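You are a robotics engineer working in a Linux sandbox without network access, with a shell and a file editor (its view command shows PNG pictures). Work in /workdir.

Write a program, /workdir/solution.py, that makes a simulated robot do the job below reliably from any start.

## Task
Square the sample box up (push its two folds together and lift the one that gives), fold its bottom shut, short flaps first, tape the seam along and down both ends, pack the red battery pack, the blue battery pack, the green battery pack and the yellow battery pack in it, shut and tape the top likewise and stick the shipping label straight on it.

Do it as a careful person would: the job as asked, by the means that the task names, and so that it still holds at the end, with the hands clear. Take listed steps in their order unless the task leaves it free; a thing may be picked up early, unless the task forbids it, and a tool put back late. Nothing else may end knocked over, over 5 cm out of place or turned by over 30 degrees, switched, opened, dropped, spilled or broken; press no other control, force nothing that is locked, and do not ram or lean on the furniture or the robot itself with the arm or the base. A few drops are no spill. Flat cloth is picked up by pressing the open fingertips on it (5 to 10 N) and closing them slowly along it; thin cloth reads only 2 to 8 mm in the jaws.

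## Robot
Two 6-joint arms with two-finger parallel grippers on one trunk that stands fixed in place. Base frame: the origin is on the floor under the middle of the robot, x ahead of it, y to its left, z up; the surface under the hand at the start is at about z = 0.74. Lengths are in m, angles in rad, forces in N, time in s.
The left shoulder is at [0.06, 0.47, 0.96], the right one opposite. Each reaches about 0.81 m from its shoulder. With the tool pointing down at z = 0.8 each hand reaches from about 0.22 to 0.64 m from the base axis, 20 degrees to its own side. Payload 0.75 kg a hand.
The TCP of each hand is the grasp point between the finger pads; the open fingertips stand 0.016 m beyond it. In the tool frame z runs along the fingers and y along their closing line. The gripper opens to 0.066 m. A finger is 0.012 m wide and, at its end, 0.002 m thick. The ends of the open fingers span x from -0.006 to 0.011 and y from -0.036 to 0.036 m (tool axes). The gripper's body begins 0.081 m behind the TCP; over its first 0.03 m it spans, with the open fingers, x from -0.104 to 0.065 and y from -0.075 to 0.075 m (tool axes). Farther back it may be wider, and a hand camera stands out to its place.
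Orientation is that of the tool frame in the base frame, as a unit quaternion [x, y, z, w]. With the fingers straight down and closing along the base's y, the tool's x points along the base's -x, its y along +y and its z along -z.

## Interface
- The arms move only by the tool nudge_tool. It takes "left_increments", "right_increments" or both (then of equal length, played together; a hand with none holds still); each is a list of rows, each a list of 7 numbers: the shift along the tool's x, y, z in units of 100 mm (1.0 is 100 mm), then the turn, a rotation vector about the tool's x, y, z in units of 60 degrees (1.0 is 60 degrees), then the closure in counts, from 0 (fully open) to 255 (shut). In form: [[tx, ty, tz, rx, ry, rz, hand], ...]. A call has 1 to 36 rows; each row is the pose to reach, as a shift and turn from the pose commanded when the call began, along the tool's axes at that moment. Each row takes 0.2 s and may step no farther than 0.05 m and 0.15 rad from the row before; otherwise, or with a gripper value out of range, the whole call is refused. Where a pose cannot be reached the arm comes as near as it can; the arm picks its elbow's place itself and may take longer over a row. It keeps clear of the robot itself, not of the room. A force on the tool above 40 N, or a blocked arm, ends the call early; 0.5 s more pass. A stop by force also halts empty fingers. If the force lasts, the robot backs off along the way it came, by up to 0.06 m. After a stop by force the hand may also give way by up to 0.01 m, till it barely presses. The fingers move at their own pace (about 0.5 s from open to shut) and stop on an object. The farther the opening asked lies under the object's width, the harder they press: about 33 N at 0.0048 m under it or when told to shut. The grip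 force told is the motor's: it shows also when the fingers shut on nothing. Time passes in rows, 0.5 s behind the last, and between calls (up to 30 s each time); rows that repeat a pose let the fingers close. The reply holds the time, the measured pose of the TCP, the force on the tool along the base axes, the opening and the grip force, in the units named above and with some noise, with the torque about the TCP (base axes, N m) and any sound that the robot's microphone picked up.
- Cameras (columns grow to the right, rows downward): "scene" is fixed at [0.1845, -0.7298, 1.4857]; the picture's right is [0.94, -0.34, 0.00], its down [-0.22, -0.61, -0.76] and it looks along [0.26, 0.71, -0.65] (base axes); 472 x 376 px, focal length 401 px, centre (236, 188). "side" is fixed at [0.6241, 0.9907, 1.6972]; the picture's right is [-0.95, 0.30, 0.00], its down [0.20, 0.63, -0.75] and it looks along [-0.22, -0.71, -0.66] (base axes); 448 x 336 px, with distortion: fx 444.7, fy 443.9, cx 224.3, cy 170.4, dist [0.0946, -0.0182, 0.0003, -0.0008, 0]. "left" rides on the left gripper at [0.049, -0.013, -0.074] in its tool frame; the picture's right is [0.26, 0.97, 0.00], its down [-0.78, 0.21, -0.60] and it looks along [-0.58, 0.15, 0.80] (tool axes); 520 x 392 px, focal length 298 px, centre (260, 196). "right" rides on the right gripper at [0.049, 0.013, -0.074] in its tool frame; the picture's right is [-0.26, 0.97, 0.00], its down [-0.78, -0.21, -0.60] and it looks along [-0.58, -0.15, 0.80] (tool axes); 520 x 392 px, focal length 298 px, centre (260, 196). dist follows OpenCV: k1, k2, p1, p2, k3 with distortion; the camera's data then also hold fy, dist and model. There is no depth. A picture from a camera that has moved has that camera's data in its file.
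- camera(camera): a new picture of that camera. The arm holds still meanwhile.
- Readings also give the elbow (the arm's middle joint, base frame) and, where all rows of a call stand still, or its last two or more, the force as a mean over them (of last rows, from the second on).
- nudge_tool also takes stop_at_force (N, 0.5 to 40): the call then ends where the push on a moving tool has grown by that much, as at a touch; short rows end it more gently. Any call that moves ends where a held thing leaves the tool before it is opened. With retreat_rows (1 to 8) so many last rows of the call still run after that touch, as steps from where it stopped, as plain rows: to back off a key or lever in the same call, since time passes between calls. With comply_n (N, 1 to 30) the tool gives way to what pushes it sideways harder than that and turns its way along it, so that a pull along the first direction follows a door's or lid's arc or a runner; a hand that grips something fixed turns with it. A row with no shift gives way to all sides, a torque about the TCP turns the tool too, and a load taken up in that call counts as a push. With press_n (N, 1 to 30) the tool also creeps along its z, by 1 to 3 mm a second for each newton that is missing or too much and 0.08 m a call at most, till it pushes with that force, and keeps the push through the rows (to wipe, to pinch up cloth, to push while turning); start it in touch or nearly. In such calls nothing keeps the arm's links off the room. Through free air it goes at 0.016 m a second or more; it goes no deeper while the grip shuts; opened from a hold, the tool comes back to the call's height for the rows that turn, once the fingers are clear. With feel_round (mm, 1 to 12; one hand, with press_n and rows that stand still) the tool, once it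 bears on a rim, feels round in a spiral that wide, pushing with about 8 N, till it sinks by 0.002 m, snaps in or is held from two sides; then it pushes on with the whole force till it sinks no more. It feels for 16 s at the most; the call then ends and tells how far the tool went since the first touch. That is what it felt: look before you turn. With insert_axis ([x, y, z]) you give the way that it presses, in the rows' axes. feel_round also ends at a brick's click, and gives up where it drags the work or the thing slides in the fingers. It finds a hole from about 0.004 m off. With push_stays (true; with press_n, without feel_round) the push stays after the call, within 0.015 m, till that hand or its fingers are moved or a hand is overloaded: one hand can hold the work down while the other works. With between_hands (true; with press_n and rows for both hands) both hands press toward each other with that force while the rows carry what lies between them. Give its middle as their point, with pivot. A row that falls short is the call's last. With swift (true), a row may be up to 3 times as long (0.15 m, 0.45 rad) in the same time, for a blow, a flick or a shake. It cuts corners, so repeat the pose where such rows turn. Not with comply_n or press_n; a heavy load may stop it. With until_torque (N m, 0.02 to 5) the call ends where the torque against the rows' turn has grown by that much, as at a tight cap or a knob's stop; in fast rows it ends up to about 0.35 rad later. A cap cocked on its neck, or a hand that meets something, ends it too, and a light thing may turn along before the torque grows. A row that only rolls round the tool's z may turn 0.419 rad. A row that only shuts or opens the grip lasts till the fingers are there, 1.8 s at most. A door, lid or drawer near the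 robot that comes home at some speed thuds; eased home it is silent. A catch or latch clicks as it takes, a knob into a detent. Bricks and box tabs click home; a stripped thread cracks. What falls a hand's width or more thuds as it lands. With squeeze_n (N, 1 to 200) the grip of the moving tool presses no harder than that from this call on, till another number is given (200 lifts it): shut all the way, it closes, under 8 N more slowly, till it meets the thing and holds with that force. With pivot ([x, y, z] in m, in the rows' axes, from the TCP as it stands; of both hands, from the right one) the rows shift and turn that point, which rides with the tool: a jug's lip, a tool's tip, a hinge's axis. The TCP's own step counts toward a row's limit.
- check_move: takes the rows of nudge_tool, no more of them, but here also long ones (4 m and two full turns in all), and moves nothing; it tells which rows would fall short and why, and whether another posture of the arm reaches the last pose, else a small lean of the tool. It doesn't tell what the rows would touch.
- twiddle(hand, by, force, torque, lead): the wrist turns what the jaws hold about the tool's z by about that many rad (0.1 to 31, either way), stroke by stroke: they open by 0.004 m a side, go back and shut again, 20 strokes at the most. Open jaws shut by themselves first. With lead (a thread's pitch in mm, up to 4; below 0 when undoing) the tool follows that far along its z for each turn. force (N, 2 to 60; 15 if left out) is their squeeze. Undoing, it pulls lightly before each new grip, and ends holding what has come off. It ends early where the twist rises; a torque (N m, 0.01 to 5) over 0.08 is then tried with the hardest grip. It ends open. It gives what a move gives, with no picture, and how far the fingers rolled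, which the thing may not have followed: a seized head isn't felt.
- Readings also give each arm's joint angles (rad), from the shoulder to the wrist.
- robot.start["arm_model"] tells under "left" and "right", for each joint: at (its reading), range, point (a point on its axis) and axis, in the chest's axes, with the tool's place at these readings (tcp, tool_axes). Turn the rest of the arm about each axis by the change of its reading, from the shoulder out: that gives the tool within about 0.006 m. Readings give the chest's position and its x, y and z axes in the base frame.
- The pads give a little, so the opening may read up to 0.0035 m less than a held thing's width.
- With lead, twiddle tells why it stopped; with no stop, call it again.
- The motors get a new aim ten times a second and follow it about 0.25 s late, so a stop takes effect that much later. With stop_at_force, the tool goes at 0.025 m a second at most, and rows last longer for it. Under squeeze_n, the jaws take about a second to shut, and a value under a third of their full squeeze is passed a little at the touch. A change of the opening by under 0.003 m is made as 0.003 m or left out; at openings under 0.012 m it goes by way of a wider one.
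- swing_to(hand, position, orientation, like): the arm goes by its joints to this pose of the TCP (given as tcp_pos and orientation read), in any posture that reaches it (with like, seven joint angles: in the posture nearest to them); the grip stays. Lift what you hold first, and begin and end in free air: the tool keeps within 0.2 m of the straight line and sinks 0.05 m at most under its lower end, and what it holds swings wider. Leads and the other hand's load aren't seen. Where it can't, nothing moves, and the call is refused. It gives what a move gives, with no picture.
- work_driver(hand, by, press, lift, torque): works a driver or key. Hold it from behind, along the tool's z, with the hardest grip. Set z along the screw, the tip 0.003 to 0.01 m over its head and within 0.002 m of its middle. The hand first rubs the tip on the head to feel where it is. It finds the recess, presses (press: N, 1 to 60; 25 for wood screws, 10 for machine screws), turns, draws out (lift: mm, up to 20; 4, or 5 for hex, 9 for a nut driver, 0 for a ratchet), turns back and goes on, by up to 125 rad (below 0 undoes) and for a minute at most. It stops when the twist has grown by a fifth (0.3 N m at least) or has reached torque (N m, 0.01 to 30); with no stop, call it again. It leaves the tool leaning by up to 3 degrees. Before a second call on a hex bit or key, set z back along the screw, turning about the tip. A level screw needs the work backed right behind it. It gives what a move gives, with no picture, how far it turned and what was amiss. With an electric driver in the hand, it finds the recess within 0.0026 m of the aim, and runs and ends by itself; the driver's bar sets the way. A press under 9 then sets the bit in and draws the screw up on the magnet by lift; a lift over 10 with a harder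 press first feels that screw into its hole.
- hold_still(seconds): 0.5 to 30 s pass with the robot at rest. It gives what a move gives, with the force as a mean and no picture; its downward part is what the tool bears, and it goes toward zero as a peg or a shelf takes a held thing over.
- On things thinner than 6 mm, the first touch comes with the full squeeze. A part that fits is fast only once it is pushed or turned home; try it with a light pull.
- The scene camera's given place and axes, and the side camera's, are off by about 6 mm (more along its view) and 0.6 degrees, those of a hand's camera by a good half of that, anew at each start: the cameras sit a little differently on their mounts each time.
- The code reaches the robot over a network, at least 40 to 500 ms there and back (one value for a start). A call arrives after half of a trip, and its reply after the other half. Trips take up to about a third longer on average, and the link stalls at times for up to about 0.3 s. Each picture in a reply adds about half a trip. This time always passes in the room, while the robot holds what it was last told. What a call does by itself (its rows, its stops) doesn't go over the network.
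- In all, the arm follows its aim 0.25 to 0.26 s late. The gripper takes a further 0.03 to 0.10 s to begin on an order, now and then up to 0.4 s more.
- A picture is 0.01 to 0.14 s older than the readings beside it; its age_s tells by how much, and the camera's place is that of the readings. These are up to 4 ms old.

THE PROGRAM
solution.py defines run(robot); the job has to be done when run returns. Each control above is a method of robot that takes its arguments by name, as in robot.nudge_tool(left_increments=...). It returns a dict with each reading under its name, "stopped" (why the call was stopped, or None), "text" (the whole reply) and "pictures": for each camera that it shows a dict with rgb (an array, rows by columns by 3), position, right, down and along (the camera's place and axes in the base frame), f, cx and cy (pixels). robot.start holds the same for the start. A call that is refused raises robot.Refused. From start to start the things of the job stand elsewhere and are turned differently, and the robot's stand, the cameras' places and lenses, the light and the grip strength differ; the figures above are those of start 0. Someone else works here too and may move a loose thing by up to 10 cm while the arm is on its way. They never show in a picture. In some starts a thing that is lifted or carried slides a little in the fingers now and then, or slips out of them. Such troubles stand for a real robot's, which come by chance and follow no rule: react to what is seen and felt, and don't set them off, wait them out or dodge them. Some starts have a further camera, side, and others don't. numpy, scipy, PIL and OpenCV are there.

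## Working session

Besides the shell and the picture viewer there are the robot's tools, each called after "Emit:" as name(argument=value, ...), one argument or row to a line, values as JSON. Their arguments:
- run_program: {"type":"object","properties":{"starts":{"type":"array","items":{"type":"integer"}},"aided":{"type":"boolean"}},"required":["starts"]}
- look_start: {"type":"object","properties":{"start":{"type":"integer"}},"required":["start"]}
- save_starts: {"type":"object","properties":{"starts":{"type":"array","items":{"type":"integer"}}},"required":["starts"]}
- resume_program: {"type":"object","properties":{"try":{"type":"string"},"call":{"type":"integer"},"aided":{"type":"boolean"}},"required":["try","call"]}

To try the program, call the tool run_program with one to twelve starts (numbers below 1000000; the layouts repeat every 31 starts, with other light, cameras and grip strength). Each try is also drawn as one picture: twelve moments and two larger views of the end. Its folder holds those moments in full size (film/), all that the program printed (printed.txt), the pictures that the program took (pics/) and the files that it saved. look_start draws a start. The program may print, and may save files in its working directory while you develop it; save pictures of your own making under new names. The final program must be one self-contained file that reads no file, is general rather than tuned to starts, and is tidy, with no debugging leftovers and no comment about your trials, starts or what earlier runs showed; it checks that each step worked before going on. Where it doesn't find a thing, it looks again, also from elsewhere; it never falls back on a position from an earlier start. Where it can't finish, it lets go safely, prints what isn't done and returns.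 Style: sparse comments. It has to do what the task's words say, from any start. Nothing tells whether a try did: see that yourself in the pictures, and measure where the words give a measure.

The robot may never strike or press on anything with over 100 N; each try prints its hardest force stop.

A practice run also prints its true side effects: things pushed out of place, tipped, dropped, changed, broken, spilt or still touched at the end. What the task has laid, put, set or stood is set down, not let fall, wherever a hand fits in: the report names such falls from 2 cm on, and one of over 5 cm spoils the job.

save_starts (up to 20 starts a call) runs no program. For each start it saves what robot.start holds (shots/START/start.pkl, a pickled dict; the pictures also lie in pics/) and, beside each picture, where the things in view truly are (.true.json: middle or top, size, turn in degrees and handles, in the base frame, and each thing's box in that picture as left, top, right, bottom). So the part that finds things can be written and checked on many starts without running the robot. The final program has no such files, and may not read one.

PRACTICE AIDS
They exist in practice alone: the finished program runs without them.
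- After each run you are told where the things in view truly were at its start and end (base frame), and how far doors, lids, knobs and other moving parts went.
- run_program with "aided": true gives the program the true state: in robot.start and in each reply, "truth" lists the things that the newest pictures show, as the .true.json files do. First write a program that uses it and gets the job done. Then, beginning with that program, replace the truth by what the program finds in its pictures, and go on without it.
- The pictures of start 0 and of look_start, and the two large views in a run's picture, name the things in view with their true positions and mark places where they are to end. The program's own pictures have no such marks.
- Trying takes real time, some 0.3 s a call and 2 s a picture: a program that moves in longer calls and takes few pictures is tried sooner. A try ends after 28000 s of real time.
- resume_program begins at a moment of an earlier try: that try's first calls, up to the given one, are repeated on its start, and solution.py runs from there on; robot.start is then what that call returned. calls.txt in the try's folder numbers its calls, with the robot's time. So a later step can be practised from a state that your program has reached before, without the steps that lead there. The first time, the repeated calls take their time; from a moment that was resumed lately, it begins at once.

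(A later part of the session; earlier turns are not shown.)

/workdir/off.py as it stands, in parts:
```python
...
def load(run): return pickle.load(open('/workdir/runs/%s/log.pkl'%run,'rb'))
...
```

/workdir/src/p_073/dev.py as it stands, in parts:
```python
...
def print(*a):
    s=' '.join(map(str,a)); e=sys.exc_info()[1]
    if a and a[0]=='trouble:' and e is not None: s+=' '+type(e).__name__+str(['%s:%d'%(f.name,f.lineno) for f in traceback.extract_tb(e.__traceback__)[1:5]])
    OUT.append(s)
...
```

Emit:
run_program(
  starts=[310,318,322,323,324,325,326,327,328,329,330,331],
)

```text
start 310: the program ran to its end; ended at 1767 s after 844 calls; force stops 0; side effects: none; picture: runs/075_start310/film.png
truly, at the start (base frame, m): battery pack middle [0.334, 0.134, 0.75], turned 167.0 degrees; sample box inside top [0.368, -0.11, 0.818], turned -71.0 degrees; battery pack middle [0.301, 0.311, 0.75], turned -67.0 degrees; battery pack middle [0.473, 0.112, 0.75], turned 18.0 degrees; battery pack middle [0.46, 0.237, 0.75], turned 10.0 degrees; shipping label middle [0.607, 0.198, 0.815], turned -85.0 degrees; sample box left bottom flap middle [0.319, -0.09, 0.748], turned to 0.0 degrees (shut 90.0, open 0.0); sample box left wall middle [0.395, -0.064, 0.748], turned to 2.0 degrees (shut 90.0, open 0.0); sample box front bottom flap middle [0.327, -0.124, 0.742], turned to 0.0 degrees (shut 90.0, open 0.0); sample box left top flap middle [0.47, -0.038, 0.748], turned to 0.0 degrees (shut 90.0, open 0.0); clipboard middle [0.5, 0.375, 0.746], turned -88.0 degrees; sample box front top flap middle [0.485, -0.07, 0.742], turned to 0.0 degrees (shut 90.0, open 0.0); sample box back bottom flap middle [0.375, -0.266, 0.751], turned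 to 0.0 degrees (shut 90.0, open 0.0); sample box back wall middle [0.455, -0.239, 0.751], turned to 178.0 degrees (shut 90.0, open 0.0); sample box back top flap middle [0.534, -0.212, 0.751], turned to 0.0 degrees (shut 90.0, open 0.0); label feeder middle [0.633, 0.2, 0.777], turned -85.0 degrees
truly, at the end (base frame, m): sample box middle [0.369, -0.098, 0.787], turned 179.0 degrees; battery pack middle [0.365, -0.014, 0.753], turned -89.0 degrees; sample box inside top [0.37, -0.021, 0.748], turned 179.0 degrees; battery pack middle [0.365, -0.024, 0.793], turned 89.0 degrees; battery pack middle [0.368, -0.023, 0.813], turned 89.0 degrees; shipping label middle [0.39, 0.011, 0.836], turned -91.0 degrees; red tape gun middle [0.456, -0.45, 0.769], turned 8.0 degrees; clipboard middle [0.5, 0.375, 0.746], turned -88.0 degrees; sample box front top flap middle [0.37, -0.06, 0.833], turned to 90.2 degrees (shut 90.0, open 0.0); spare tape roll middle [0.36, -0.635, 0.764], turned 90.0 degrees
truly, parts that move: sample box left bottom flap turns from 90 (shut) to 0 (open) degrees: 0 at the start, 0 to 153.1 on the way, 89.7 at the end; sample box left wall turns from 90 (shut) to 0 (open) degrees: 2 at the start, 2 to 135 on the way, 87.5 at the end; sample box front bottom flap turns from 90 (shut) to 0 (open) degrees: 0 at the start, -0.1 to 90.3 on the way, 90 at the end; sample box left top flap turns from 90 (shut) to 0 (open) degrees: 0 at the start, 0 to 153.1 on the way, 90.7 at the end; sample box front top flap turns from 90 (shut) to 0 (open) degrees: 0 at the start, -85.3 to 90.3 on the way, 90.2 at the end; sample box back bottom flap turns from 90 (shut) to 0 (open) degrees: 0 at the start, 0 to 90.3 on the way, 90 at the end; sample box back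 wall turns from 90 (shut) to 0 (open) degrees: 178 at the start, 45 to 178 on the way, 92.5 at the end; sample box back top flap turns from 90 (shut) to 0 (open) degrees: 0 at the start, -85.9 to 90.3 on the way, 90.2 at the end
done

start 318: the program ran to its end; ended at 1940 s after 860 calls; force stops 0; side effects: none; picture: runs/075_start318/film.png
truly, at the start (base frame, m): sample box middle [0.405, -0.115, 0.742], turned -90.0 degrees; battery pack middle [0.359, 0.061, 0.75], turned -55.0 degrees; sample box inside top [0.365, -0.115, 0.818], turned -90.0 degrees; battery pack middle [0.302, 0.235, 0.75], turned 106.0 degrees; battery pack middle [0.575, -0.011, 0.75], turned 95.0 degrees; battery pack middle [0.441, 0.173, 0.75], turned 178.0 degrees; shipping label middle [0.61, 0.12, 0.815], turned -90.0 degrees; sample box left bottom flap middle [0.325, -0.08, 0.748], turned to 0.0 degrees (shut 90.0, open 0.0); sample box left wall middle [0.405, -0.08, 0.748], turned to 2.0 degrees (shut 90.0, open 0.0); sample box front bottom flap middle [0.321, -0.115, 0.742], turned to 0.0 degrees (shut 90.0, open 0.0); sample box left top flap middle [0.485, -0.08, 0.748], turned to 0.0 degrees (shut 90.0, open 0.0); sample box front top flap middle [0.489, -0.115, 0.742], turned to 0.0 degrees (shut 90.0, open 0.0); sample box back bottom flap middle [0.321, -0.265, 0.751], turned to 0.0 degrees (shut 90.0, open 0.0); sample box back wall middle [0.405, -0.265, 0.751], turned to 178.0 degrees (shut 90.0, open 0.0); clipboard middle [0.5, 0.325, 0.746], turned -88.0 degrees; sample box right bottom flap middle [0.325, -0.3, 0.744], turned to -0.0 degrees (shut 90.0, open 0.0)
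truly, at the end (base frame, m): sample box middle [0.37, -0.097, 0.787], turned -178.0 degrees; battery pack middle [0.365, -0.022, 0.753], turned 90.0 degrees; battery pack middle [0.367, -0.023, 0.773], turned -89.0 degrees; battery pack middle [0.366, -0.019, 0.793], turned 90.0 degrees; battery pack middle [0.364, -0.019, 0.813], turned -90.0 degrees; shipping label middle [0.392, 0.011, 0.835], turned -88.0 degrees; red tape gun middle [0.462, -0.511, 0.769], turned 11.0 degrees; sample box front top flap middle [0.369, -0.059, 0.833], turned to 90.2 degrees (shut 90.0, open 0.0); clipboard middle [0.5, 0.325, 0.746], turned -88.0 degrees
truly, parts that move: sample box left bottom flap turns from 90 (shut) to 0 (open) degrees: 0 at the start, 0 to 153.3 on the way, 89.7 at the end; sample box left wall turns from 90 (shut) to 0 (open) degrees: 2 at the start, 2 to 135 on the way, 88.5 at the end; sample box front bottom flap turns from 90 (shut) to 0 (open) degrees: 0 at the start, -1 to 90.3 on the way, 90 at the end; sample box left top flap turns from 90 (shut) to 0 (open) degrees: 0 at the start, 0 to 152.6 on the way, 90.7 at the end; sample box front top flap turns from 90 (shut) to 0 (open) degrees: 0 at the start, -86.6 to 90.4 on the way, 90.2 at the end; sample box back bottom flap turns from 90 (shut) to 0 (open) degrees: 0 at the start, 0 to 90.4 on the way, 90 at the end; sample box back wall turns from 90 (shut) to 0 (open) degrees: 178 at the start, 45 to 178 on the way, 91.5 at the end; sample box right bottom flap turns from 90 (shut) to 0 (open) degrees: -0 at the start, -0 to 153.6 on the way, 89.7 at the end
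trouble: stopped in row 13 (left hand): the held thing left the tool; the commanded pose is now the measured one
done

start 322: the program ran to its end; ended at 2081 s after 1011 calls; force stops 0; side effects: none; picture: runs/075_start322/film.png
truly, at the start (base frame, m): sample box middle [0.408, -0.306, 0.742], turned -65.0 degrees; battery pack middle [0.335, -0.041, 0.75], turned 8.0 degrees; sample box inside top [0.372, -0.323, 0.818], turned -65.0 degrees; battery pack middle [0.331, 0.11, 0.75], turned 81.0 degrees; battery pack middle [0.506, -0.107, 0.75], turned -6.0 degrees; battery pack middle [0.514, -0.003, 0.75], turned -33.0 degrees; shipping label middle [0.631, -0.097, 0.815], turned -94.0 degrees; sample box left bottom flap middle [0.321, -0.308, 0.748], turned to 0.0 degrees (shut 90.0, open 0.0); sample box front bottom flap middle [0.332, -0.341, 0.742], turned to 0.0 degrees (shut 90.0, open 0.0); sample box left wall middle [0.394, -0.274, 0.748], turned to 2.0 degrees (shut 90.0, open 0.0); sample box back bottom flap middle [0.395, -0.478, 0.751], turned to 0.0 degrees (shut 90.0, open 0.0); sample box left top flap middle [0.466, -0.241, 0.748], turned to 0.0 degrees (shut 90.0, open 0.0); sample box back wall middle [0.471, -0.442, 0.751], turned to 178.0 degrees (shut 90.0, open 0.0); sample box front top flap middle [0.484, -0.271, 0.742], turned to 0.0 degrees (shut 90.0, open 0.0); sample box right bottom flap middle [0.413, -0.508, 0.744], turned to -0.0 degrees (shut 90.0, open 0.0); sample box right wall middle [0.486, -0.475, 0.744], turned to 2.0 degrees (shut 90.0, open 0.0)
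truly, at the end (base frame, m): sample box middle [0.374, -0.098, 0.787], turned -178.0 degrees; battery pack middle [0.368, -0.02, 0.753], turned 92.0 degrees; sample box inside top [0.371, -0.022, 0.748], turned -178.0 degrees; battery pack middle [0.371, -0.022, 0.773], turned 92.0 degrees; battery pack middle [0.367, -0.019, 0.793], turned 92.0 degrees; battery pack middle [0.37, -0.024, 0.813], turned 92.0 degrees; shipping label middle [0.394, -0.015, 0.835], turned -88.0 degrees; sample box front top flap middle [0.372, -0.06, 0.833], turned to 90.2 degrees (shut 90.0, open 0.0)
truly, parts that move: sample box left bottom flap turns from 90 (shut) to 0 (open) degrees: 0 at the start, 0 to 152.5 on the way, 89.7 at the end; sample box front bottom flap turns from 90 (shut) to 0 (open) degrees: 0 at the start, -0.8 to 90.3 on the way, 90 at the end; sample box left wall turns from 90 (shut) to 0 (open) degrees: 2 at the start, 2 to 135 on the way, 87.6 at the end; sample box back bottom flap turns from 90 (shut) to 0 (open) degrees: 0 at the start, 0 to 90.3 on the way, 90 at the end; sample box left top flap turns from 90 (shut) to 0 (open) degrees: 0 at the start, 0 to 150.1 on the way, 90 at the end; sample box back wall turns from 90 (shut) to 0 (open) degrees: 178 at the start, 45 to 178 on the way, 92.4 at the end; sample box front top flap turns from 90 (shut) to 0 (open) degrees: 0 at the start, -82.3 to 90.3 on the way, 90.2 at the end; sample box right bottom flap turns from 90 (shut) to 0 (open) degrees: -0 at the start, -0 to 153.2 on the way, 89.7 at the end
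done

start 323: the program ran to its end; ended at 2098 s after 925 calls; force stops 0; side effects: none; picture: runs/075_start323/film.png
truly, at the start (base frame, m): sample box middle [0.396, -0.294, 0.742], turned -105.0 degrees; battery pack middle [0.336, -0.096, 0.75], turned 14.0 degrees; sample box inside top [0.357, -0.284, 0.818], turned -105.0 degrees; battery pack middle [0.308, 0.028, 0.75], turned 114.0 degrees; battery pack middle [0.484, -0.093, 0.75], turned -7.0 degrees; battery pack middle [0.474, 0.034, 0.75], turned -6.0 degrees; shipping label middle [0.601, -0.091, 0.815], turned -99.0 degrees; sample box left bottom flap middle [0.327, -0.24, 0.748], turned to 0.0 degrees (shut 90.0, open 0.0); sample box left wall middle [0.404, -0.26, 0.748], turned to 2.0 degrees (shut 90.0, open 0.0); sample box left top flap middle [0.482, -0.28, 0.748], turned to 0.0 degrees (shut 90.0, open 0.0); sample box front top flap middle [0.477, -0.315, 0.742], turned to 0.0 degrees (shut 90.0, open 0.0); clipboard middle [0.5, 0.175, 0.746], turned -88.0 degrees; sample box back wall middle [0.357, -0.439, 0.751], turned to 178.0 degrees (shut 90.0, open 0.0); sample box front bottom flap middle [0.314, -0.273, 0.742], turned to 0.0 degrees (shut 90.0, open 0.0); sample box back top flap middle [0.439, -0.46, 0.751], turned to 0.0 degrees (shut 90.0, open 0.0); sample box back bottom flap middle [0.276, -0.417, 0.751], turned to 0.0 degrees (shut 90.0, open 0.0)
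truly, at the end (base frame, m): sample box middle [0.374, -0.096, 0.787], turned -178.0 degrees; battery pack middle [0.366, -0.015, 0.753], turned -88.0 degrees; battery pack middle [0.369, -0.019, 0.773], turned -89.0 degrees; battery pack middle [0.369, -0.034, 0.793], turned -88.0 degrees; battery pack middle [0.367, -0.019, 0.813], turned 92.0 degrees; shipping label middle [0.391, -0.012, 0.835], turned -89.0 degrees; sample box front top flap middle [0.373, -0.058, 0.833], turned to 90.3 degrees (shut 90.0, open 0.0)
truly, parts that move: sample box left bottom flap turns from 90 (shut) to 0 (open) degrees: 0 at the start, 0 to 152.8 on the way, 89.7 at the end; sample box left wall turns from 90 (shut) to 0 (open) degrees: 2 at the start, 2 to 135 on the way, 87.5 at the end; sample box left top flap turns from 90 (shut) to 0 (open) degrees: 0 at the start, 0 to 153.1 on the way, 92.4 at the end; sample box front top flap turns from 90 (shut) to 0 (open) degrees: 0 at the start, -86.3 to 90.4 on the way, 90.3 at the end; sample box back wall turns from 90 (shut) to 0 (open) degrees: 178 at the start, 45 to 178 on the way, 92.5 at the end; sample box front bottom flap turns from 90 (shut) to 0 (open) degrees: 0 at the start, -1.6 to 90.3 on the way, 90 at the end; sample box back top flap turns from 90 (shut) to 0 (open) degrees: 0 at the start, -87.1 to 90.4 on the way, 90.3 at the end; sample box back bottom flap turns from 90 (shut) to 0 (open) degrees: 0 at the start, 0 to 90.3 on the way, 90 at the end
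done

start 324: the program ran to its end; ended at 2658 s after 1332 calls; force stops 0; side effects: none; picture: runs/075_start324/film.png
truly, at the start (base frame, m): sample box middle [0.517, -0.193, 0.742], turned -102.0 degrees; battery pack middle [0.377, 0.0, 0.75], turned 82.0 degrees; sample box inside top [0.478, -0.185, 0.818], turned -102.0 degrees; battery pack middle [0.308, 0.135, 0.75], turned 60.0 degrees; battery pack middle [0.481, 0.007, 0.75], turned -1.0 degrees; battery pack middle [0.446, 0.111, 0.75], turned 10.0 degrees; shipping label middle [0.61, 0.029, 0.815], turned -65.0 degrees; clipboard middle [0.5, 0.275, 0.746], turned -88.0 degrees; sample box back bottom flap middle [0.403, -0.322, 0.751], turned to 0.0 degrees (shut 90.0, open 0.0); sample box front bottom flap middle [0.435, -0.176, 0.742], turned to 0.0 degrees (shut 90.0, open 0.0); label feeder middle [0.633, 0.04, 0.777], turned -65.0 degrees; sample box left bottom flap middle [0.446, -0.142, 0.748], turned to 0.0 degrees (shut 90.0, open 0.0); sample box right bottom flap middle [0.4, -0.357, 0.744], turned to -0.0 degrees (shut 90.0, open 0.0); sample box back wall middle [0.485, -0.34, 0.751], turned to 178.0 degrees (shut 90.0, open 0.0); sample box left wall middle [0.524, -0.159, 0.748], turned to 2.0 degrees (shut 90.0, open 0.0); sample box right wall middle [0.478, -0.374, 0.744], turned to 2.0 degrees (shut 90.0, open 0.0)
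truly, at the end (base frame, m): sample box middle [0.371, -0.115, 0.787], turned 174.0 degrees; battery pack middle [0.376, -0.036, 0.753], turned 85.0 degrees; sample box inside top [0.379, -0.038, 0.748], turned 174.0 degrees; battery pack middle [0.377, -0.04, 0.773], turned 85.0 degrees; battery pack middle [0.375, -0.042, 0.793], turned 84.0 degrees; battery pack middle [0.377, -0.041, 0.813], turned 84.0 degrees; shipping label middle [0.397, -0.011, 0.835], turned -95.0 degrees; sample box front top flap middle [0.375, -0.077, 0.833], turned to 90.1 degrees (shut 90.0, open 0.0); clipboard middle [0.5, 0.275, 0.746], turned -88.0 degrees; red tape gun middle [0.509, -0.539, 0.769], turned 11.0 degrees
truly, parts that move: sample box back bottom flap turns from 90 (shut) to 0 (open) degrees: 0 at the start, 0 to 90.4 on the way, 90 at the end; sample box front bottom flap turns from 90 (shut) to 0 (open) degrees: 0 at the start, -1.1 to 90.4 on the way, 90 at the end; sample box left bottom flap turns from 90 (shut) to 0 (open) degrees: 0 at the start, 0 to 153.7 on the way, 89.7 at the end; sample box right bottom flap turns from 90 (shut) to 0 (open) degrees: -0 at the start, -0.1 to 153.5 on the way, 89.7 at the end; sample box back wall turns from 90 (shut) to 0 (open) degrees: 178 at the start, 45 to 178 on the way, 92.5 at the end; sample box left wall turns from 90 (shut) to 0 (open) degrees: 2 at the start, 2 to 135 on the way, 87.5 at the end; sample box right wall turns from 90 (shut) to 0 (open) degrees: 2 at the start, 2 to 135 on the way, 87.5 at the end; sample box back top flap turns from 90 (shut) to 0 (open) degrees: 0 at the start, -86.4 to 90.4 on the way, 90.3 at the end
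trouble: the label is not to be seen
trouble: stopped in row 6 (right hand): the held thing left the tool; the commanded pose is now the measured one
trouble: the label is not on the box
trouble: the label is not on the box
done

start 325: the program ran to its end; ended at 1995 s after 960 calls; force stops 0; side effects: none; picture: runs/075_start325/film.png
truly, at the start (base frame, m): sample box middle [0.489, -0.193, 0.742], turned -79.0 degrees; battery pack middle [0.332, 0.027, 0.75], turned 4.0 degrees; sample box inside top [0.45, -0.2, 0.818], turned -79.0 degrees; battery pack middle [0.327, 0.141, 0.75], turned -8.0 degrees; battery pack middle [0.485, 0.017, 0.75], turned 104.0 degrees; battery pack middle [0.494, 0.123, 0.75], turned 6.0 degrees; shipping label middle [0.618, 0.092, 0.815], turned -79.0 degrees; sample box left bottom flap middle [0.404, -0.173, 0.748], turned to 0.0 degrees (shut 90.0, open 0.0); sample box front bottom flap middle [0.406, -0.208, 0.742], turned to 0.0 degrees (shut 90.0, open 0.0); sample box left wall middle [0.482, -0.159, 0.748], turned to 2.0 degrees (shut 90.0, open 0.0); sample box left top flap middle [0.561, -0.144, 0.748], turned to 0.0 degrees (shut 90.0, open 0.0); sample box back bottom flap middle [0.434, -0.356, 0.751], turned to 0.0 degrees (shut 90.0, open 0.0); sample box front top flap middle [0.571, -0.178, 0.742], turned to 0.0 degrees (shut 90.0, open 0.0); clipboard middle [0.5, 0.275, 0.746], turned -88.0 degrees; sample box back wall middle [0.516, -0.34, 0.751], turned to 178.0 degrees (shut 90.0, open 0.0); sample box right bottom flap middle [0.444, -0.39, 0.744], turned to -0.0 degrees (shut 90.0, open 0.0)
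truly, at the end (base frame, m): sample box middle [0.383, -0.089, 0.787], turned -175.0 degrees; battery pack middle [0.373, -0.013, 0.753], turned 95.0 degrees; sample box inside top [0.376, -0.013, 0.748], turned -175.0 degrees; battery pack middle [0.373, -0.014, 0.773], turned -85.0 degrees; battery pack middle [0.373, -0.012, 0.793], turned 96.0 degrees; battery pack middle [0.373, -0.014, 0.813], turned 96.0 degrees; shipping label middle [0.391, 0.02, 0.835], turned -82.0 degrees; clipboard middle [0.5, 0.275, 0.746], turned -88.0 degrees; red tape gun middle [0.505, -0.55, 0.769], turned 12.0 degrees; sample box front top flap middle [0.38, -0.051, 0.833], turned to 90.2 degrees (shut 90.0, open 0.0)
truly, parts that move: sample box left bottom flap turns from 90 (shut) to 0 (open) degrees: 0 at the start, 0 to 153.2 on the way, 89.7 at the end; sample box front bottom flap turns from 90 (shut) to 0 (open) degrees: 0 at the start, -1.7 to 90.4 on the way, 90 at the end; sample box left wall turns from 90 (shut) to 0 (open) degrees: 2 at the start, 2 to 135 on the way, 87.5 at the end; sample box left top flap turns from 90 (shut) to 0 (open) degrees: 0 at the start, 0 to 148.9 on the way, 90 at the end; sample box back bottom flap turns from 90 (shut) to 0 (open) degrees: 0 at the start, 0 to 90.4 on the way, 90 at the end; sample box front top flap turns from 90 (shut) to 0 (open) degrees: 0 at the start, -86.2 to 90.3 on the way, 90.2 at the end; sample box back wall turns from 90 (shut) to 0 (open) degrees: 178 at the start, 45 to 178 on the way, 92.5 at the end; sample box right bottom flap turns from 90 (shut) to 0 (open) degrees: -0 at the start, -0 to 153.6 on the way, 89.7 at the end
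trouble: stopped in row 6 (left hand): the held thing left the tool; the commanded pose is now the measured one
done

start 326: the program ran to its end; ended at 2318 s after 1093 calls; force stops 0; side effects: none; picture: runs/075_start326/film.png
truly, at the start (base frame, m): battery pack middle [0.333, 0.008, 0.75], turned 3.0 degrees; sample box inside top [0.505, -0.19, 0.818], turned -87.0 degrees; battery pack middle [0.302, -0.135, 0.75], turned -64.0 degrees; battery pack middle [0.467, 0.025, 0.75], turned 4.0 degrees; battery pack middle [0.473, 0.109, 0.75], turned 8.0 degrees; shipping label middle [0.59, 0.066, 0.815], turned -90.0 degrees; sample box front bottom flap middle [0.461, -0.192, 0.742], turned to 0.0 degrees (shut 90.0, open 0.0); sample box left bottom flap middle [0.463, -0.157, 0.748], turned to 0.0 degrees (shut 90.0, open 0.0); sample box back bottom flap middle [0.47, -0.342, 0.751], turned to 0.0 degrees (shut 90.0, open 0.0); sample box left wall middle [0.542, -0.152, 0.748], turned to 2.0 degrees (shut 90.0, open 0.0); sample box back wall middle [0.554, -0.337, 0.751], turned to 178.0 degrees (shut 90.0, open 0.0); sample box left top flap middle [0.622, -0.147, 0.748], turned to 0.0 degrees (shut 90.0, open 0.0); sample box front top flap middle [0.628, -0.182, 0.742], turned to 0.0 degrees (shut 90.0, open 0.0); sample box back top flap middle [0.637, -0.332, 0.751], turned to 0.0 degrees (shut 90.0, open 0.0); red tape gun middle [0.506, -0.523, 0.769], turned 0.0 degrees; clipboard middle [0.5, 0.275, 0.746], turned -88.0 degrees
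truly, at the end (base frame, m): sample box middle [0.362, -0.109, 0.787], turned 178.0 degrees; battery pack middle [0.365, -0.012, 0.753], turned -92.0 degrees; sample box inside top [0.365, -0.032, 0.748], turned 178.0 degrees; battery pack middle [0.358, -0.032, 0.773], turned -92.0 degrees; battery pack middle [0.36, -0.032, 0.793], turned 88.0 degrees; battery pack middle [0.363, -0.036, 0.813], turned 88.0 degrees; shipping label middle [0.389, -0.001, 0.835], turned -91.0 degrees; sample box front top flap middle [0.363, -0.071, 0.833], turned to 90.2 degrees (shut 90.0, open 0.0); clipboard middle [0.5, 0.275, 0.746], turned -88.0 degrees; red tape gun middle [0.519, -0.523, 0.769], turned -4.0 degrees
truly, parts that move: sample box front bottom flap turns from 90 (shut) to 0 (open) degrees: 0 at the start, -0.1 to 90.3 on the way, 90 at the end; sample box left bottom flap turns from 90 (shut) to 0 (open) degrees: 0 at the start, 0 to 153.5 on the way, 89.7 at the end; sample box back bottom flap turns from 90 (shut) to 0 (open) degrees: 0 at the start, 0 to 90.3 on the way, 90 at the end; sample box left wall turns from 90 (shut) to 0 (open) degrees: 2 at the start, 2 to 135 on the way, 87.4 at the end; sample box back wall turns from 90 (shut) to 0 (open) degrees: 178 at the start, 45 to 178 on the way, 92.6 at the end; sample box left top flap turns from 90 (shut) to 0 (open) degrees: 0 at the start, 0 to 152.4 on the way, 90.3 at the end; sample box front top flap turns from 90 (shut) to 0 (open) degrees: 0 at the start, -85.1 to 90.3 on the way, 90.2 at the end; sample box back top flap turns from 90 (shut) to 0 (open) degrees: 0 at the start, -85.4 to 90.3 on the way, 90.3 at the end
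trouble: the flat box does not come to its place
done

start 327: the program ran to its end; ended at 2013 s after 904 calls; force stops 0; side effects: none; picture: runs/075_start327/film.png
truly, at the start (base frame, m): sample box middle [0.409, -0.066, 0.742], turned -87.0 degrees; battery pack middle [0.412, 0.116, 0.75], turned -28.0 degrees; sample box inside top [0.37, -0.068, 0.818], turned -87.0 degrees; battery pack middle [0.297, 0.239, 0.75], turned -73.0 degrees; battery pack middle [0.619, -0.056, 0.75], turned 66.0 degrees; battery pack middle [0.525, 0.123, 0.75], turned 87.0 degrees; shipping label middle [0.634, 0.095, 0.815], turned -88.0 degrees; sample box left bottom flap middle [0.328, -0.035, 0.748], turned to 0.0 degrees (shut 90.0, open 0.0); sample box front bottom flap middle [0.325, -0.07, 0.742], turned to 0.0 degrees (shut 90.0, open 0.0); sample box left wall middle [0.407, -0.031, 0.748], turned to 2.0 degrees (shut 90.0, open 0.0); sample box back bottom flap middle [0.333, -0.22, 0.751], turned to 0.0 degrees (shut 90.0, open 0.0); sample box back wall middle [0.416, -0.216, 0.751], turned to 178.0 degrees (shut 90.0, open 0.0); sample box left top flap middle [0.487, -0.027, 0.748], turned to 0.0 degrees (shut 90.0, open 0.0); sample box front top flap middle [0.493, -0.062, 0.742], turned to 0.0 degrees (shut 90.0, open 0.0); sample box right bottom flap middle [0.338, -0.255, 0.744], turned to -0.0 degrees (shut 90.0, open 0.0); sample box right wall middle [0.418, -0.251, 0.744], turned to 2.0 degrees (shut 90.0, open 0.0)
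truly, at the end (base frame, m): sample box middle [0.373, -0.104, 0.787], turned 179.0 degrees; battery pack middle [0.369, -0.023, 0.753], turned 91.0 degrees; sample box inside top [0.375, -0.027, 0.748], turned 179.0 degrees; battery pack middle [0.373, -0.03, 0.773], turned 89.0 degrees; battery pack middle [0.375, -0.025, 0.793], turned 88.0 degrees; battery pack middle [0.371, -0.027, 0.813], turned 88.0 degrees; shipping label middle [0.397, 0.003, 0.835], turned -91.0 degrees; clipboard middle [0.5, 0.325, 0.746], turned -88.0 degrees; sample box front top flap middle [0.374, -0.066, 0.833], turned to 90.2 degrees (shut 90.0, open 0.0); red tape gun middle [0.535, -0.484, 0.769], turned 6.0 degrees
truly, parts that move: sample box left bottom flap turns from 90 (shut) to 0 (open) degrees: 0 at the start, 0 to 153.1 on the way, 89.7 at the end; sample box front bottom flap turns from 90 (shut) to 0 (open) degrees: 0 at the start, -0.3 to 90.3 on the way, 90 at the end; sample box left wall turns from 90 (shut) to 0 (open) degrees: 2 at the start, 2 to 135 on the way, 87.6 at the end; sample box back bottom flap turns from 90 (shut) to 0 (open) degrees: 0 at the start, 0 to 90.4 on the way, 90 at the end; sample box back wall turns from 90 (shut) to 0 (open) degrees: 178 at the start, 45 to 178 on the way, 92.4 at the end; sample box left top flap turns from 90 (shut) to 0 (open) degrees: 0 at the start, 0 to 153.4 on the way, 91.2 at the end; sample box front top flap turns from 90 (shut) to 0 (open) degrees: 0 at the start, -84.6 to 90.4 on the way, 90.2 at the end; sample box right bottom flap turns from 90 (shut) to 0 (open) degrees: -0 at the start, -0 to 150.6 on the way, 89.7 at the end
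done

start 328: the program ran to its end; ended at 2361 s after 977 calls; force stops 0; side effects: none; picture: runs/075_start328/film.png
truly, at the start (base frame, m): sample box middle [0.393, -0.201, 0.742], turned -59.0 degrees; battery pack middle [0.338, 0.024, 0.75], turned -135.0 degrees; sample box inside top [0.359, -0.222, 0.818], turned -59.0 degrees; battery pack middle [0.311, 0.188, 0.75], turned 0.0 degrees; battery pack middle [0.607, -0.145, 0.75], turned -97.0 degrees; battery pack middle [0.476, 0.1, 0.75], turned -1.0 degrees; shipping label middle [0.598, 0.052, 0.815], turned -103.0 degrees; sample box left bottom flap middle [0.307, -0.212, 0.748], turned to 0.0 degrees (shut 90.0, open 0.0); sample box left wall middle [0.375, -0.171, 0.748], turned to 2.0 degrees (shut 90.0, open 0.0); sample box front bottom flap middle [0.321, -0.244, 0.742], turned to 0.0 degrees (shut 90.0, open 0.0); sample box left top flap middle [0.444, -0.13, 0.748], turned to 0.0 degrees (shut 90.0, open 0.0); sample box front top flap middle [0.465, -0.158, 0.742], turned to 0.0 degrees (shut 90.0, open 0.0); label feeder middle [0.623, 0.046, 0.777], turned -103.0 degrees; sample box back bottom flap middle [0.398, -0.373, 0.751], turned to 0.0 degrees (shut 90.0, open 0.0); clipboard middle [0.5, 0.275, 0.746], turned -88.0 degrees; sample box back wall middle [0.47, -0.33, 0.751], turned to 178.0 degrees (shut 90.0, open 0.0)
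truly, at the end (base frame, m): sample box middle [0.365, -0.107, 0.787], turned 180.0 degrees; battery pack middle [0.363, -0.029, 0.753], turned -89.0 degrees; sample box inside top [0.365, -0.03, 0.748], turned 180.0 degrees; battery pack middle [0.362, -0.03, 0.773], turned 90.0 degrees; battery pack middle [0.362, -0.029, 0.793], turned -91.0 degrees; battery pack middle [0.362, -0.03, 0.813], turned 90.0 degrees; shipping label middle [0.382, -0.001, 0.835], turned -90.0 degrees; sample box front top flap middle [0.365, -0.069, 0.833], turned to 90.2 degrees (shut 90.0, open 0.0); red tape gun middle [0.497, -0.526, 0.769], turned 8.0 degrees; clipboard middle [0.5, 0.275, 0.746], turned -88.0 degrees
truly, parts that move: sample box left bottom flap turns from 90 (shut) to 0 (open) degrees: 0 at the start, 0 to 153.2 on the way, 89.7 at the end; sample box left wall turns from 90 (shut) to 0 (open) degrees: 2 at the start, 2 to 135 on the way, 87.6 at the end; sample box front bottom flap turns from 90 (shut) to 0 (open) degrees: 0 at the start, 0 to 90.3 on the way, 90 at the end; sample box left top flap turns from 90 (shut) to 0 (open) degrees: 0 at the start, 0 to 153.4 on the way, 92.6 at the end; sample box front top flap turns from 90 (shut) to 0 (open) degrees: 0 at the start, -86 to 90.4 on the way, 90.2 at the end; sample box back bottom flap turns from 90 (shut) to 0 (open) degrees: 0 at the start, 0 to 90.3 on the way, 90 at the end; sample box back wall turns from 90 (shut) to 0 (open) degrees: 178 at the start, 45 to 178 on the way, 92.4 at the end; sample box back top flap turns from 90 (shut) to 0 (open) degrees: 0 at the start, -84.2 to 90.4 on the way, 90.3 at the end
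trouble: stopped in row 7 (left hand): the held thing left the tool; the commanded pose is now the measured one
done

start 329: the program ran to its end; ended at 1994 s after 884 calls; force stops 0; side effects: none; picture: runs/075_start329/film.png
truly, at the start (base frame, m): sample box middle [0.459, -0.135, 0.742], turned -88.0 degrees; battery pack middle [0.347, 0.041, 0.75], turned 0.0 degrees; sample box inside top [0.419, -0.137, 0.818], turned -88.0 degrees; battery pack middle [0.318, 0.155, 0.75], turned -126.0 degrees; battery pack middle [0.48, 0.08, 0.75], turned -1.0 degrees; battery pack middle [0.448, 0.156, 0.75], turned -9.0 degrees; shipping label middle [0.601, 0.139, 0.815], turned -74.0 degrees; sample box left bottom flap middle [0.378, -0.103, 0.748], turned to 0.0 degrees (shut 90.0, open 0.0); sample box front bottom flap middle [0.375, -0.138, 0.742], turned to 0.0 degrees (shut 90.0, open 0.0); sample box left wall middle [0.458, -0.1, 0.748], turned to 2.0 degrees (shut 90.0, open 0.0); sample box back bottom flap middle [0.38, -0.288, 0.751], turned to 0.0 degrees (shut 90.0, open 0.0); sample box left top flap middle [0.538, -0.097, 0.748], turned to 0.0 degrees (shut 90.0, open 0.0); sample box back wall middle [0.464, -0.285, 0.751], turned to 178.0 degrees (shut 90.0, open 0.0); sample box front top flap middle [0.543, -0.132, 0.742], turned to 0.0 degrees (shut 90.0, open 0.0); sample box right bottom flap middle [0.385, -0.323, 0.744], turned to -0.0 degrees (shut 90.0, open 0.0); sample box right wall middle [0.465, -0.32, 0.744], turned to 2.0 degrees (shut 90.0, open 0.0)
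truly, at the end (base frame, m): sample box middle [0.376, -0.09, 0.787], turned -179.0 degrees; battery pack middle [0.371, -0.01, 0.753], turned 91.0 degrees; sample box inside top [0.375, -0.013, 0.748], turned -179.0 degrees; battery pack middle [0.371, -0.012, 0.773], turned -89.0 degrees; battery pack middle [0.372, -0.013, 0.793], turned 91.0 degrees; battery pack middle [0.372, -0.013, 0.813], turned 91.0 degrees; shipping label middle [0.397, 0.016, 0.836], turned -89.0 degrees; red tape gun middle [0.458, -0.537, 0.769], turned -5.0 degrees; clipboard middle [0.5, 0.325, 0.746], turned -88.0 degrees; sample box front top flap middle [0.375, -0.052, 0.833], turned to 90.2 degrees (shut 90.0, open 0.0)
truly, parts that move: sample box left bottom flap turns from 90 (shut) to 0 (open) degrees: 0 at the start, 0 to 153.6 on the way, 89.7 at the end; sample box front bottom flap turns from 90 (shut) to 0 (open) degrees: 0 at the start, -0.9 to 90.3 on the way, 90 at the end; sample box left wall turns from 90 (shut) to 0 (open) degrees: 2 at the start, 2 to 134.3 on the way, 87.5 at the end; sample box back bottom flap turns from 90 (shut) to 0 (open) degrees: 0 at the start, 0 to 90.3 on the way, 90 at the end; sample box left top flap turns from 90 (shut) to 0 (open) degrees: 0 at the start, 0 to 152.6 on the way, 90.6 at the end; sample box back wall turns from 90 (shut) to 0 (open) degrees: 178 at the start, 45.7 to 178 on the way, 92.5 at the end; sample box front top flap turns from 90 (shut) to 0 (open) degrees: 0 at the start, -85.9 to 90.3 on the way, 90.2 at the end; sample box right bottom flap turns from 90 (shut) to 0 (open) degrees: -0 at the start, -0 to 150.8 on the way, 89.7 at the end
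trouble: stopped in row 3 (left hand): the held thing left the tool; the commanded pose is now the measured one
trouble: the tape gun has slid in the fingers
done

start 330: the program ran to its end; ended at 2036 s after 927 calls; force stops 0; side effects: none; picture: runs/075_start330/film.png
truly, at the start (base frame, m): sample box middle [0.33, -0.176, 0.742], turned -76.0 degrees; battery pack middle [0.336, 0.002, 0.75], turned -5.0 degrees; sample box inside top [0.292, -0.185, 0.818], turned -76.0 degrees; battery pack middle [0.328, 0.111, 0.75], turned 144.0 degrees; battery pack middle [0.614, -0.125, 0.75], turned 41.0 degrees; battery pack middle [0.47, 0.116, 0.75], turned -21.0 degrees; shipping label middle [0.63, 0.1, 0.815], turned -95.0 degrees; sample box left wall middle [0.322, -0.142, 0.748], turned to 2.0 degrees (shut 90.0, open 0.0); sample box left bottom flap middle [0.244, -0.161, 0.748], turned to 0.0 degrees (shut 90.0, open 0.0); sample box front bottom flap middle [0.249, -0.196, 0.742], turned to 0.0 degrees (shut 90.0, open 0.0); sample box left top flap middle [0.4, -0.123, 0.748], turned to 0.0 degrees (shut 90.0, open 0.0); sample box front top flap middle [0.412, -0.156, 0.742], turned to 0.0 degrees (shut 90.0, open 0.0); clipboard middle [0.5, 0.275, 0.746], turned -88.0 degrees; sample box back wall middle [0.366, -0.321, 0.751], turned to 178.0 degrees (shut 90.0, open 0.0); sample box back bottom flap middle [0.285, -0.341, 0.751], turned to 0.0 degrees (shut 90.0, open 0.0); sample box back top flap middle [0.448, -0.301, 0.751], turned to 0.0 degrees (shut 90.0, open 0.0)
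truly, at the end (base frame, m): sample box middle [0.381, -0.109, 0.787], turned -180.0 degrees; battery pack middle [0.377, -0.03, 0.753], turned 91.0 degrees; sample box inside top [0.38, -0.032, 0.748], turned -180.0 degrees; battery pack middle [0.378, -0.03, 0.773], turned -89.0 degrees; battery pack middle [0.378, -0.016, 0.793], turned 90.0 degrees; battery pack middle [0.378, -0.035, 0.813], turned 90.0 degrees; shipping label middle [0.403, 0.0, 0.836], turned -89.0 degrees; red tape gun middle [0.468, -0.539, 0.769], turned 1.0 degrees; sample box front top flap middle [0.38, -0.07, 0.833], turned to 90.2 degrees (shut 90.0, open 0.0); clipboard middle [0.5, 0.275, 0.746], turned -88.0 degrees
truly, parts that move: sample box left wall turns from 90 (shut) to 0 (open) degrees: 2 at the start, 2 to 135 on the way, 87.8 at the end; sample box left bottom flap turns from 90 (shut) to 0 (open) degrees: 0 at the start, 0 to 153.7 on the way, 89.7 at the end; sample box front bottom flap turns from 90 (shut) to 0 (open) degrees: 0 at the start, -1.7 to 90.4 on the way, 90 at the end; sample box left top flap turns from 90 (shut) to 0 (open) degrees: 0 at the start, 0 to 153.2 on the way, 91.1 at the end; sample box front top flap turns from 90 (shut) to 0 (open) degrees: 0 at the start, -82.5 to 90.4 on the way, 90.2 at the end; sample box back wall turns from 90 (shut) to 0 (open) degrees: 178 at the start, 45 to 178 on the way, 92.2 at the end; sample box back bottom flap turns from 90 (shut) to 0 (open) degrees: 0 at the start, 0 to 90.4 on the way, 90 at the end; sample box back top flap turns from 90 (shut) to 0 (open) degrees: 0 at the start, -86.3 to 90.4 on the way, 90.3 at the end
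trouble: stopped in row 7 (right hand): the held thing left the tool; the commanded pose is now the measured one
done

start 331: the program ran to its end; ended at 2256 s after 1094 calls; force stops 0; side effects: none; picture: runs/075_start331/film.png
truly, at the start (base frame, m): sample box middle [0.424, -0.187, 0.742], turned -116.0 degrees; battery pack middle [0.324, 0.007, 0.75], turned -153.0 degrees; sample box inside top [0.389, -0.169, 0.818], turned -116.0 degrees; battery pack middle [0.33, 0.114, 0.75], turned 0.0 degrees; battery pack middle [0.611, -0.076, 0.75], turned 58.0 degrees; battery pack middle [0.469, 0.044, 0.75], turned -171.0 degrees; shipping label middle [0.617, 0.112, 0.815], turned -88.0 degrees; sample box left bottom flap middle [0.368, -0.12, 0.748], turned to 0.0 degrees (shut 90.0, open 0.0); sample box left wall middle [0.44, -0.155, 0.748], turned to 2.0 degrees (shut 90.0, open 0.0); sample box front bottom flap middle [0.349, -0.149, 0.742], turned to 0.0 degrees (shut 90.0, open 0.0); sample box back bottom flap middle [0.282, -0.284, 0.751], turned to 0.0 degrees (shut 90.0, open 0.0); sample box back wall middle [0.357, -0.321, 0.751], turned to 178.0 degrees (shut 90.0, open 0.0); sample box left top flap middle [0.511, -0.191, 0.748], turned to 0.0 degrees (shut 90.0, open 0.0); sample box front top flap middle [0.499, -0.224, 0.742], turned to 0.0 degrees (shut 90.0, open 0.0); sample box right bottom flap middle [0.27, -0.317, 0.744], turned to -0.0 degrees (shut 90.0, open 0.0); sample box right wall middle [0.342, -0.353, 0.744], turned to 2.0 degrees (shut 90.0, open 0.0)
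truly, at the end (base frame, m): sample box middle [0.377, -0.084, 0.787], turned -177.0 degrees; battery pack middle [0.369, 0.003, 0.753], turned 92.0 degrees; sample box inside top [0.373, -0.007, 0.748], turned -177.0 degrees; battery pack middle [0.37, -0.003, 0.773], turned 92.0 degrees; battery pack middle [0.369, 0.011, 0.793], turned 92.0 degrees; battery pack middle [0.37, -0.003, 0.813], turned 92.0 degrees; shipping label middle [0.393, 0.023, 0.835], turned -86.0 degrees; red tape gun middle [0.5, -0.498, 0.769], turned 17.0 degrees; clipboard middle [0.5, 0.275, 0.746], turned -88.0 degrees; sample box front top flap middle [0.375, -0.046, 0.833], turned to 90.2 degrees (shut 90.0, open 0.0); sample box back top flap middle [0.366, 0.031, 0.833], turned to 90.3 degrees (shut 90.0, open 0.0)
truly, parts that move: sample box left bottom flap turns from 90 (shut) to 0 (open) degrees: 0 at the start, 0 to 153.7 on the way, 89.7 at the end; sample box left wall turns from 90 (shut) to 0 (open) degrees: 2 at the start, 2 to 135 on the way, 87.9 at the end; sample box front bottom flap turns from 90 (shut) to 0 (open) degrees: 0 at the start, -0.8 to 90.3 on the way, 90 at the end; sample box back bottom flap turns from 90 (shut) to 0 (open) degrees: 0 at the start, 0 to 90.3 on the way, 90 at the end; sample box back wall turns from 90 (shut) to 0 (open) degrees: 178 at the start, 45 to 178 on the way, 92.1 at the end; sample box left top flap turns from 90 (shut) to 0 (open) degrees: 0 at the start, 0 to 146 on the way, 90 at the end; sample box front top flap turns from 90 (shut) to 0 (open) degrees: 0 at the start, -85.3 to 90.3 on the way, 90.2 at the end; sample box right bottom flap turns from 90 (shut) to 0 (open) degrees: -0 at the start, -0 to 153.3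 on the way, 89.7 at the end
trouble: the right hand cannot reach [0.52 0.02 0.97]
trouble: a pose was out of reach
trouble: stopped in row 9 (left hand): the held thing left the tool; the commanded pose is now the measured one
done
```

```bash
cd /workdir; cat t72.py; python3 - <<'E'
import cv2,glob
im=cv2.imread('runs/075_start322/film.png'); print(im.shape)
E
ls runs/075_start322/film; cmp solution.py runs/075_start322/solution.py && echo same
```

```text
import json,glob,sys,numpy as np,cv2
ims=[]
for run in sorted(glob.glob('runs/%s_start*'%sys.argv[1])):
    got=[]
    for f in sorted(glob.glob(run+'/pics/*_left.json'),key=lambda f:int(f.split('/')[-1].split('_')[0])):
        d=json.load(open(f)); p=np.array(d['position']); a=np.array(d['along'])
        if p[0]<0.2 and abs(p[1]+0.03)<0.09 and a[0]>0.3 and abs(a[1])<0.3 and p[2]<1.2: got.append(f)
    print(run,[g.split('/')[-1][:-10] for g in got])
    for f in got[:2]:
        im=cv2.imread(f[:-4]+'png')[50:290,150:380].copy(); cv2.putText(im,run[-3:]+' '+f.split('/')[-1][:-10],(3,14),0,0.5,(0,255,255),1); ims.append(im)
ims+=[ims[0]*0]*(-len(ims)%6); cv2.imwrite('v/a.png',np.vstack([np.hstack(ims[i:i+6]) for i in range(0,len(ims),6)]))
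(1000, 1280, 3)
00_0s.png
01_58s.png
02_101s.png
03_197s.png
04_319s.png
05_443s.png
06_715s.png
07_941s.png
08_1179s.png
09_1453s.png
10_1700s.png
11_2081s.png
same
```

View /workdir/runs/075_start324/film.png

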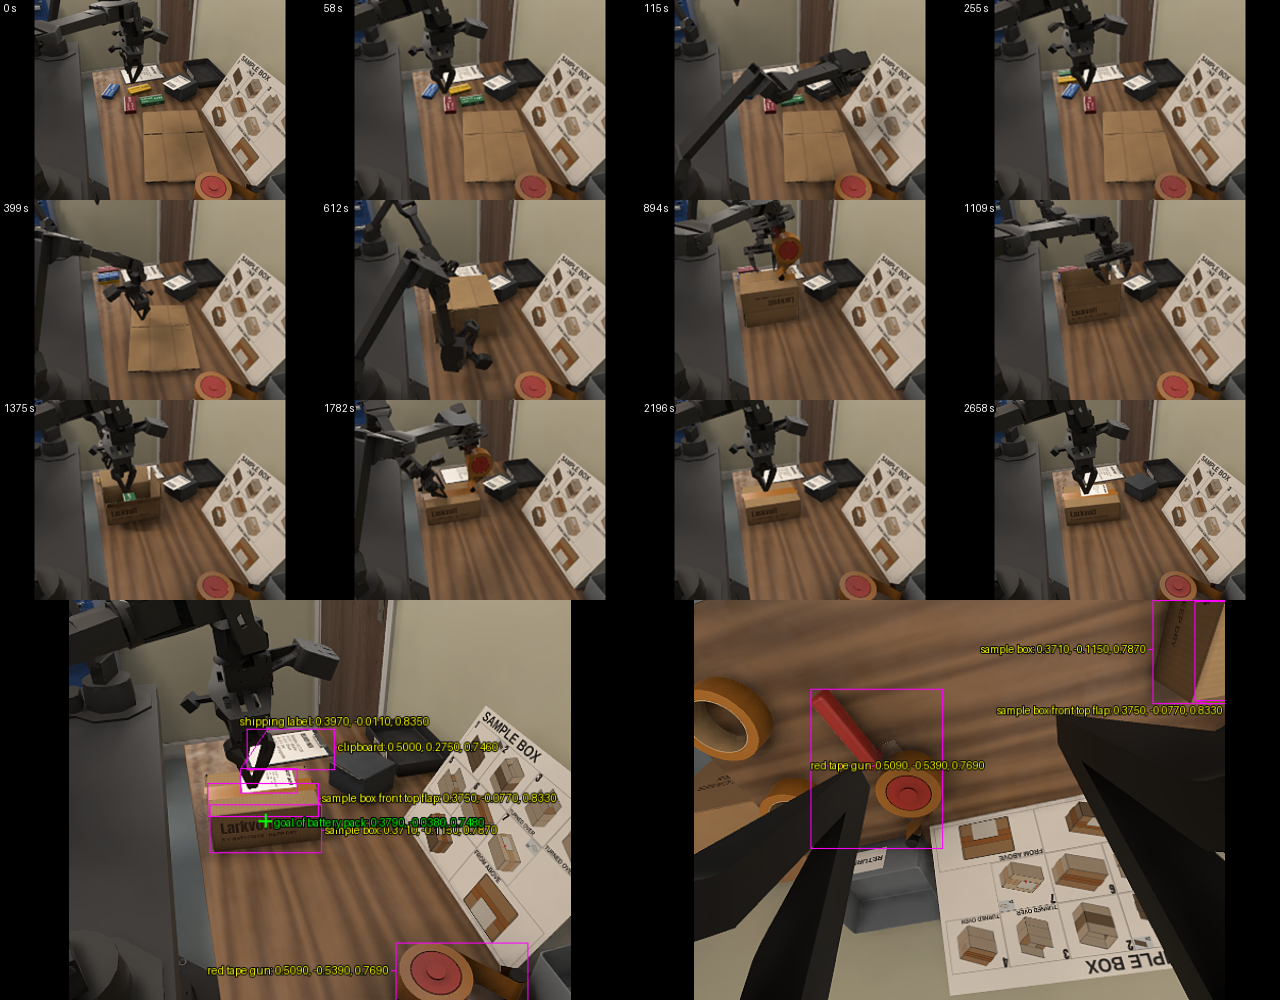

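```bash
cd /workdir; cat > t92.py <<'E'
import json,glob,sys,numpy as np,cv2
near=[];far=[];last=[]
def tag(im,t):
    im=im.copy(); cv2.putText(im,t,(3,14),0,0.5,(0,255,255),1); return im
for run in sorted(glob.glob('runs/%s_start*'%sys.argv[1])):
    F=sorted(glob.glob(run+'/pics/*.json'),key=lambda f:int(f.split('/')[-1].split('_')[0])); got=[]
    for i,f in enumerate(F):
        d=json.load(open(f))
        if 'left' not in f or 'position' not in d: continue
        p=np.array(d['position']); a=np.array(d['along'])
        if p[0]<0.2 and abs(p[1]+0.03)<0.09 and a[0]>0.3 and abs(a[1])<0.3 and p[2]<1.2 and 'right' in F[i+1].split('/')[-1]: got.append((f,F[i+1]))
    print(run,[g[0].split('/')[-1][:-10] for g in got])
    for f,g in got[:1]+got[-1:]:
        near.append(tag(cv2.imread(f[:-4]+'png')[30:290,140:390],run[-3:]+' '+f.split('/')[-1][:-10]))
        far.append(tag(cv2.imread(g[:-4]+'png')[20:280,135:385],run[-3:]+' '+g.split('/')[-1][:-11]))
    last.append(tag(cv2.imread(F[-1][:-4]+'png')[0:300,80:440],run[-3:]))
for ims,n,c in ((near,'a',6),(far,'b',6),(last,'c',4)):
    ims+=[ims[0]*0]*(-len(ims)%c); cv2.imwrite('v/%s.png'%n,np.vstack([np.hstack(ims[i:i+c]) for i in range(0,len(ims),c)]))
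E
python3 t92.py 075
```

```text
runs/075_start310 ['414', '838']
runs/075_start318 ['419', '847']
runs/075_start322 ['466', '931']
runs/075_start323 ['484', '925']
runs/075_start324 ['540', '982']
runs/075_start325 ['489', '927']
runs/075_start326 ['668', '1094']
runs/075_start327 ['474', '899']
runs/075_start328 ['497', '940']
runs/075_start329 ['507', '881']
runs/075_start330 ['511', '922']
runs/075_start331 ['501', '1041']
```

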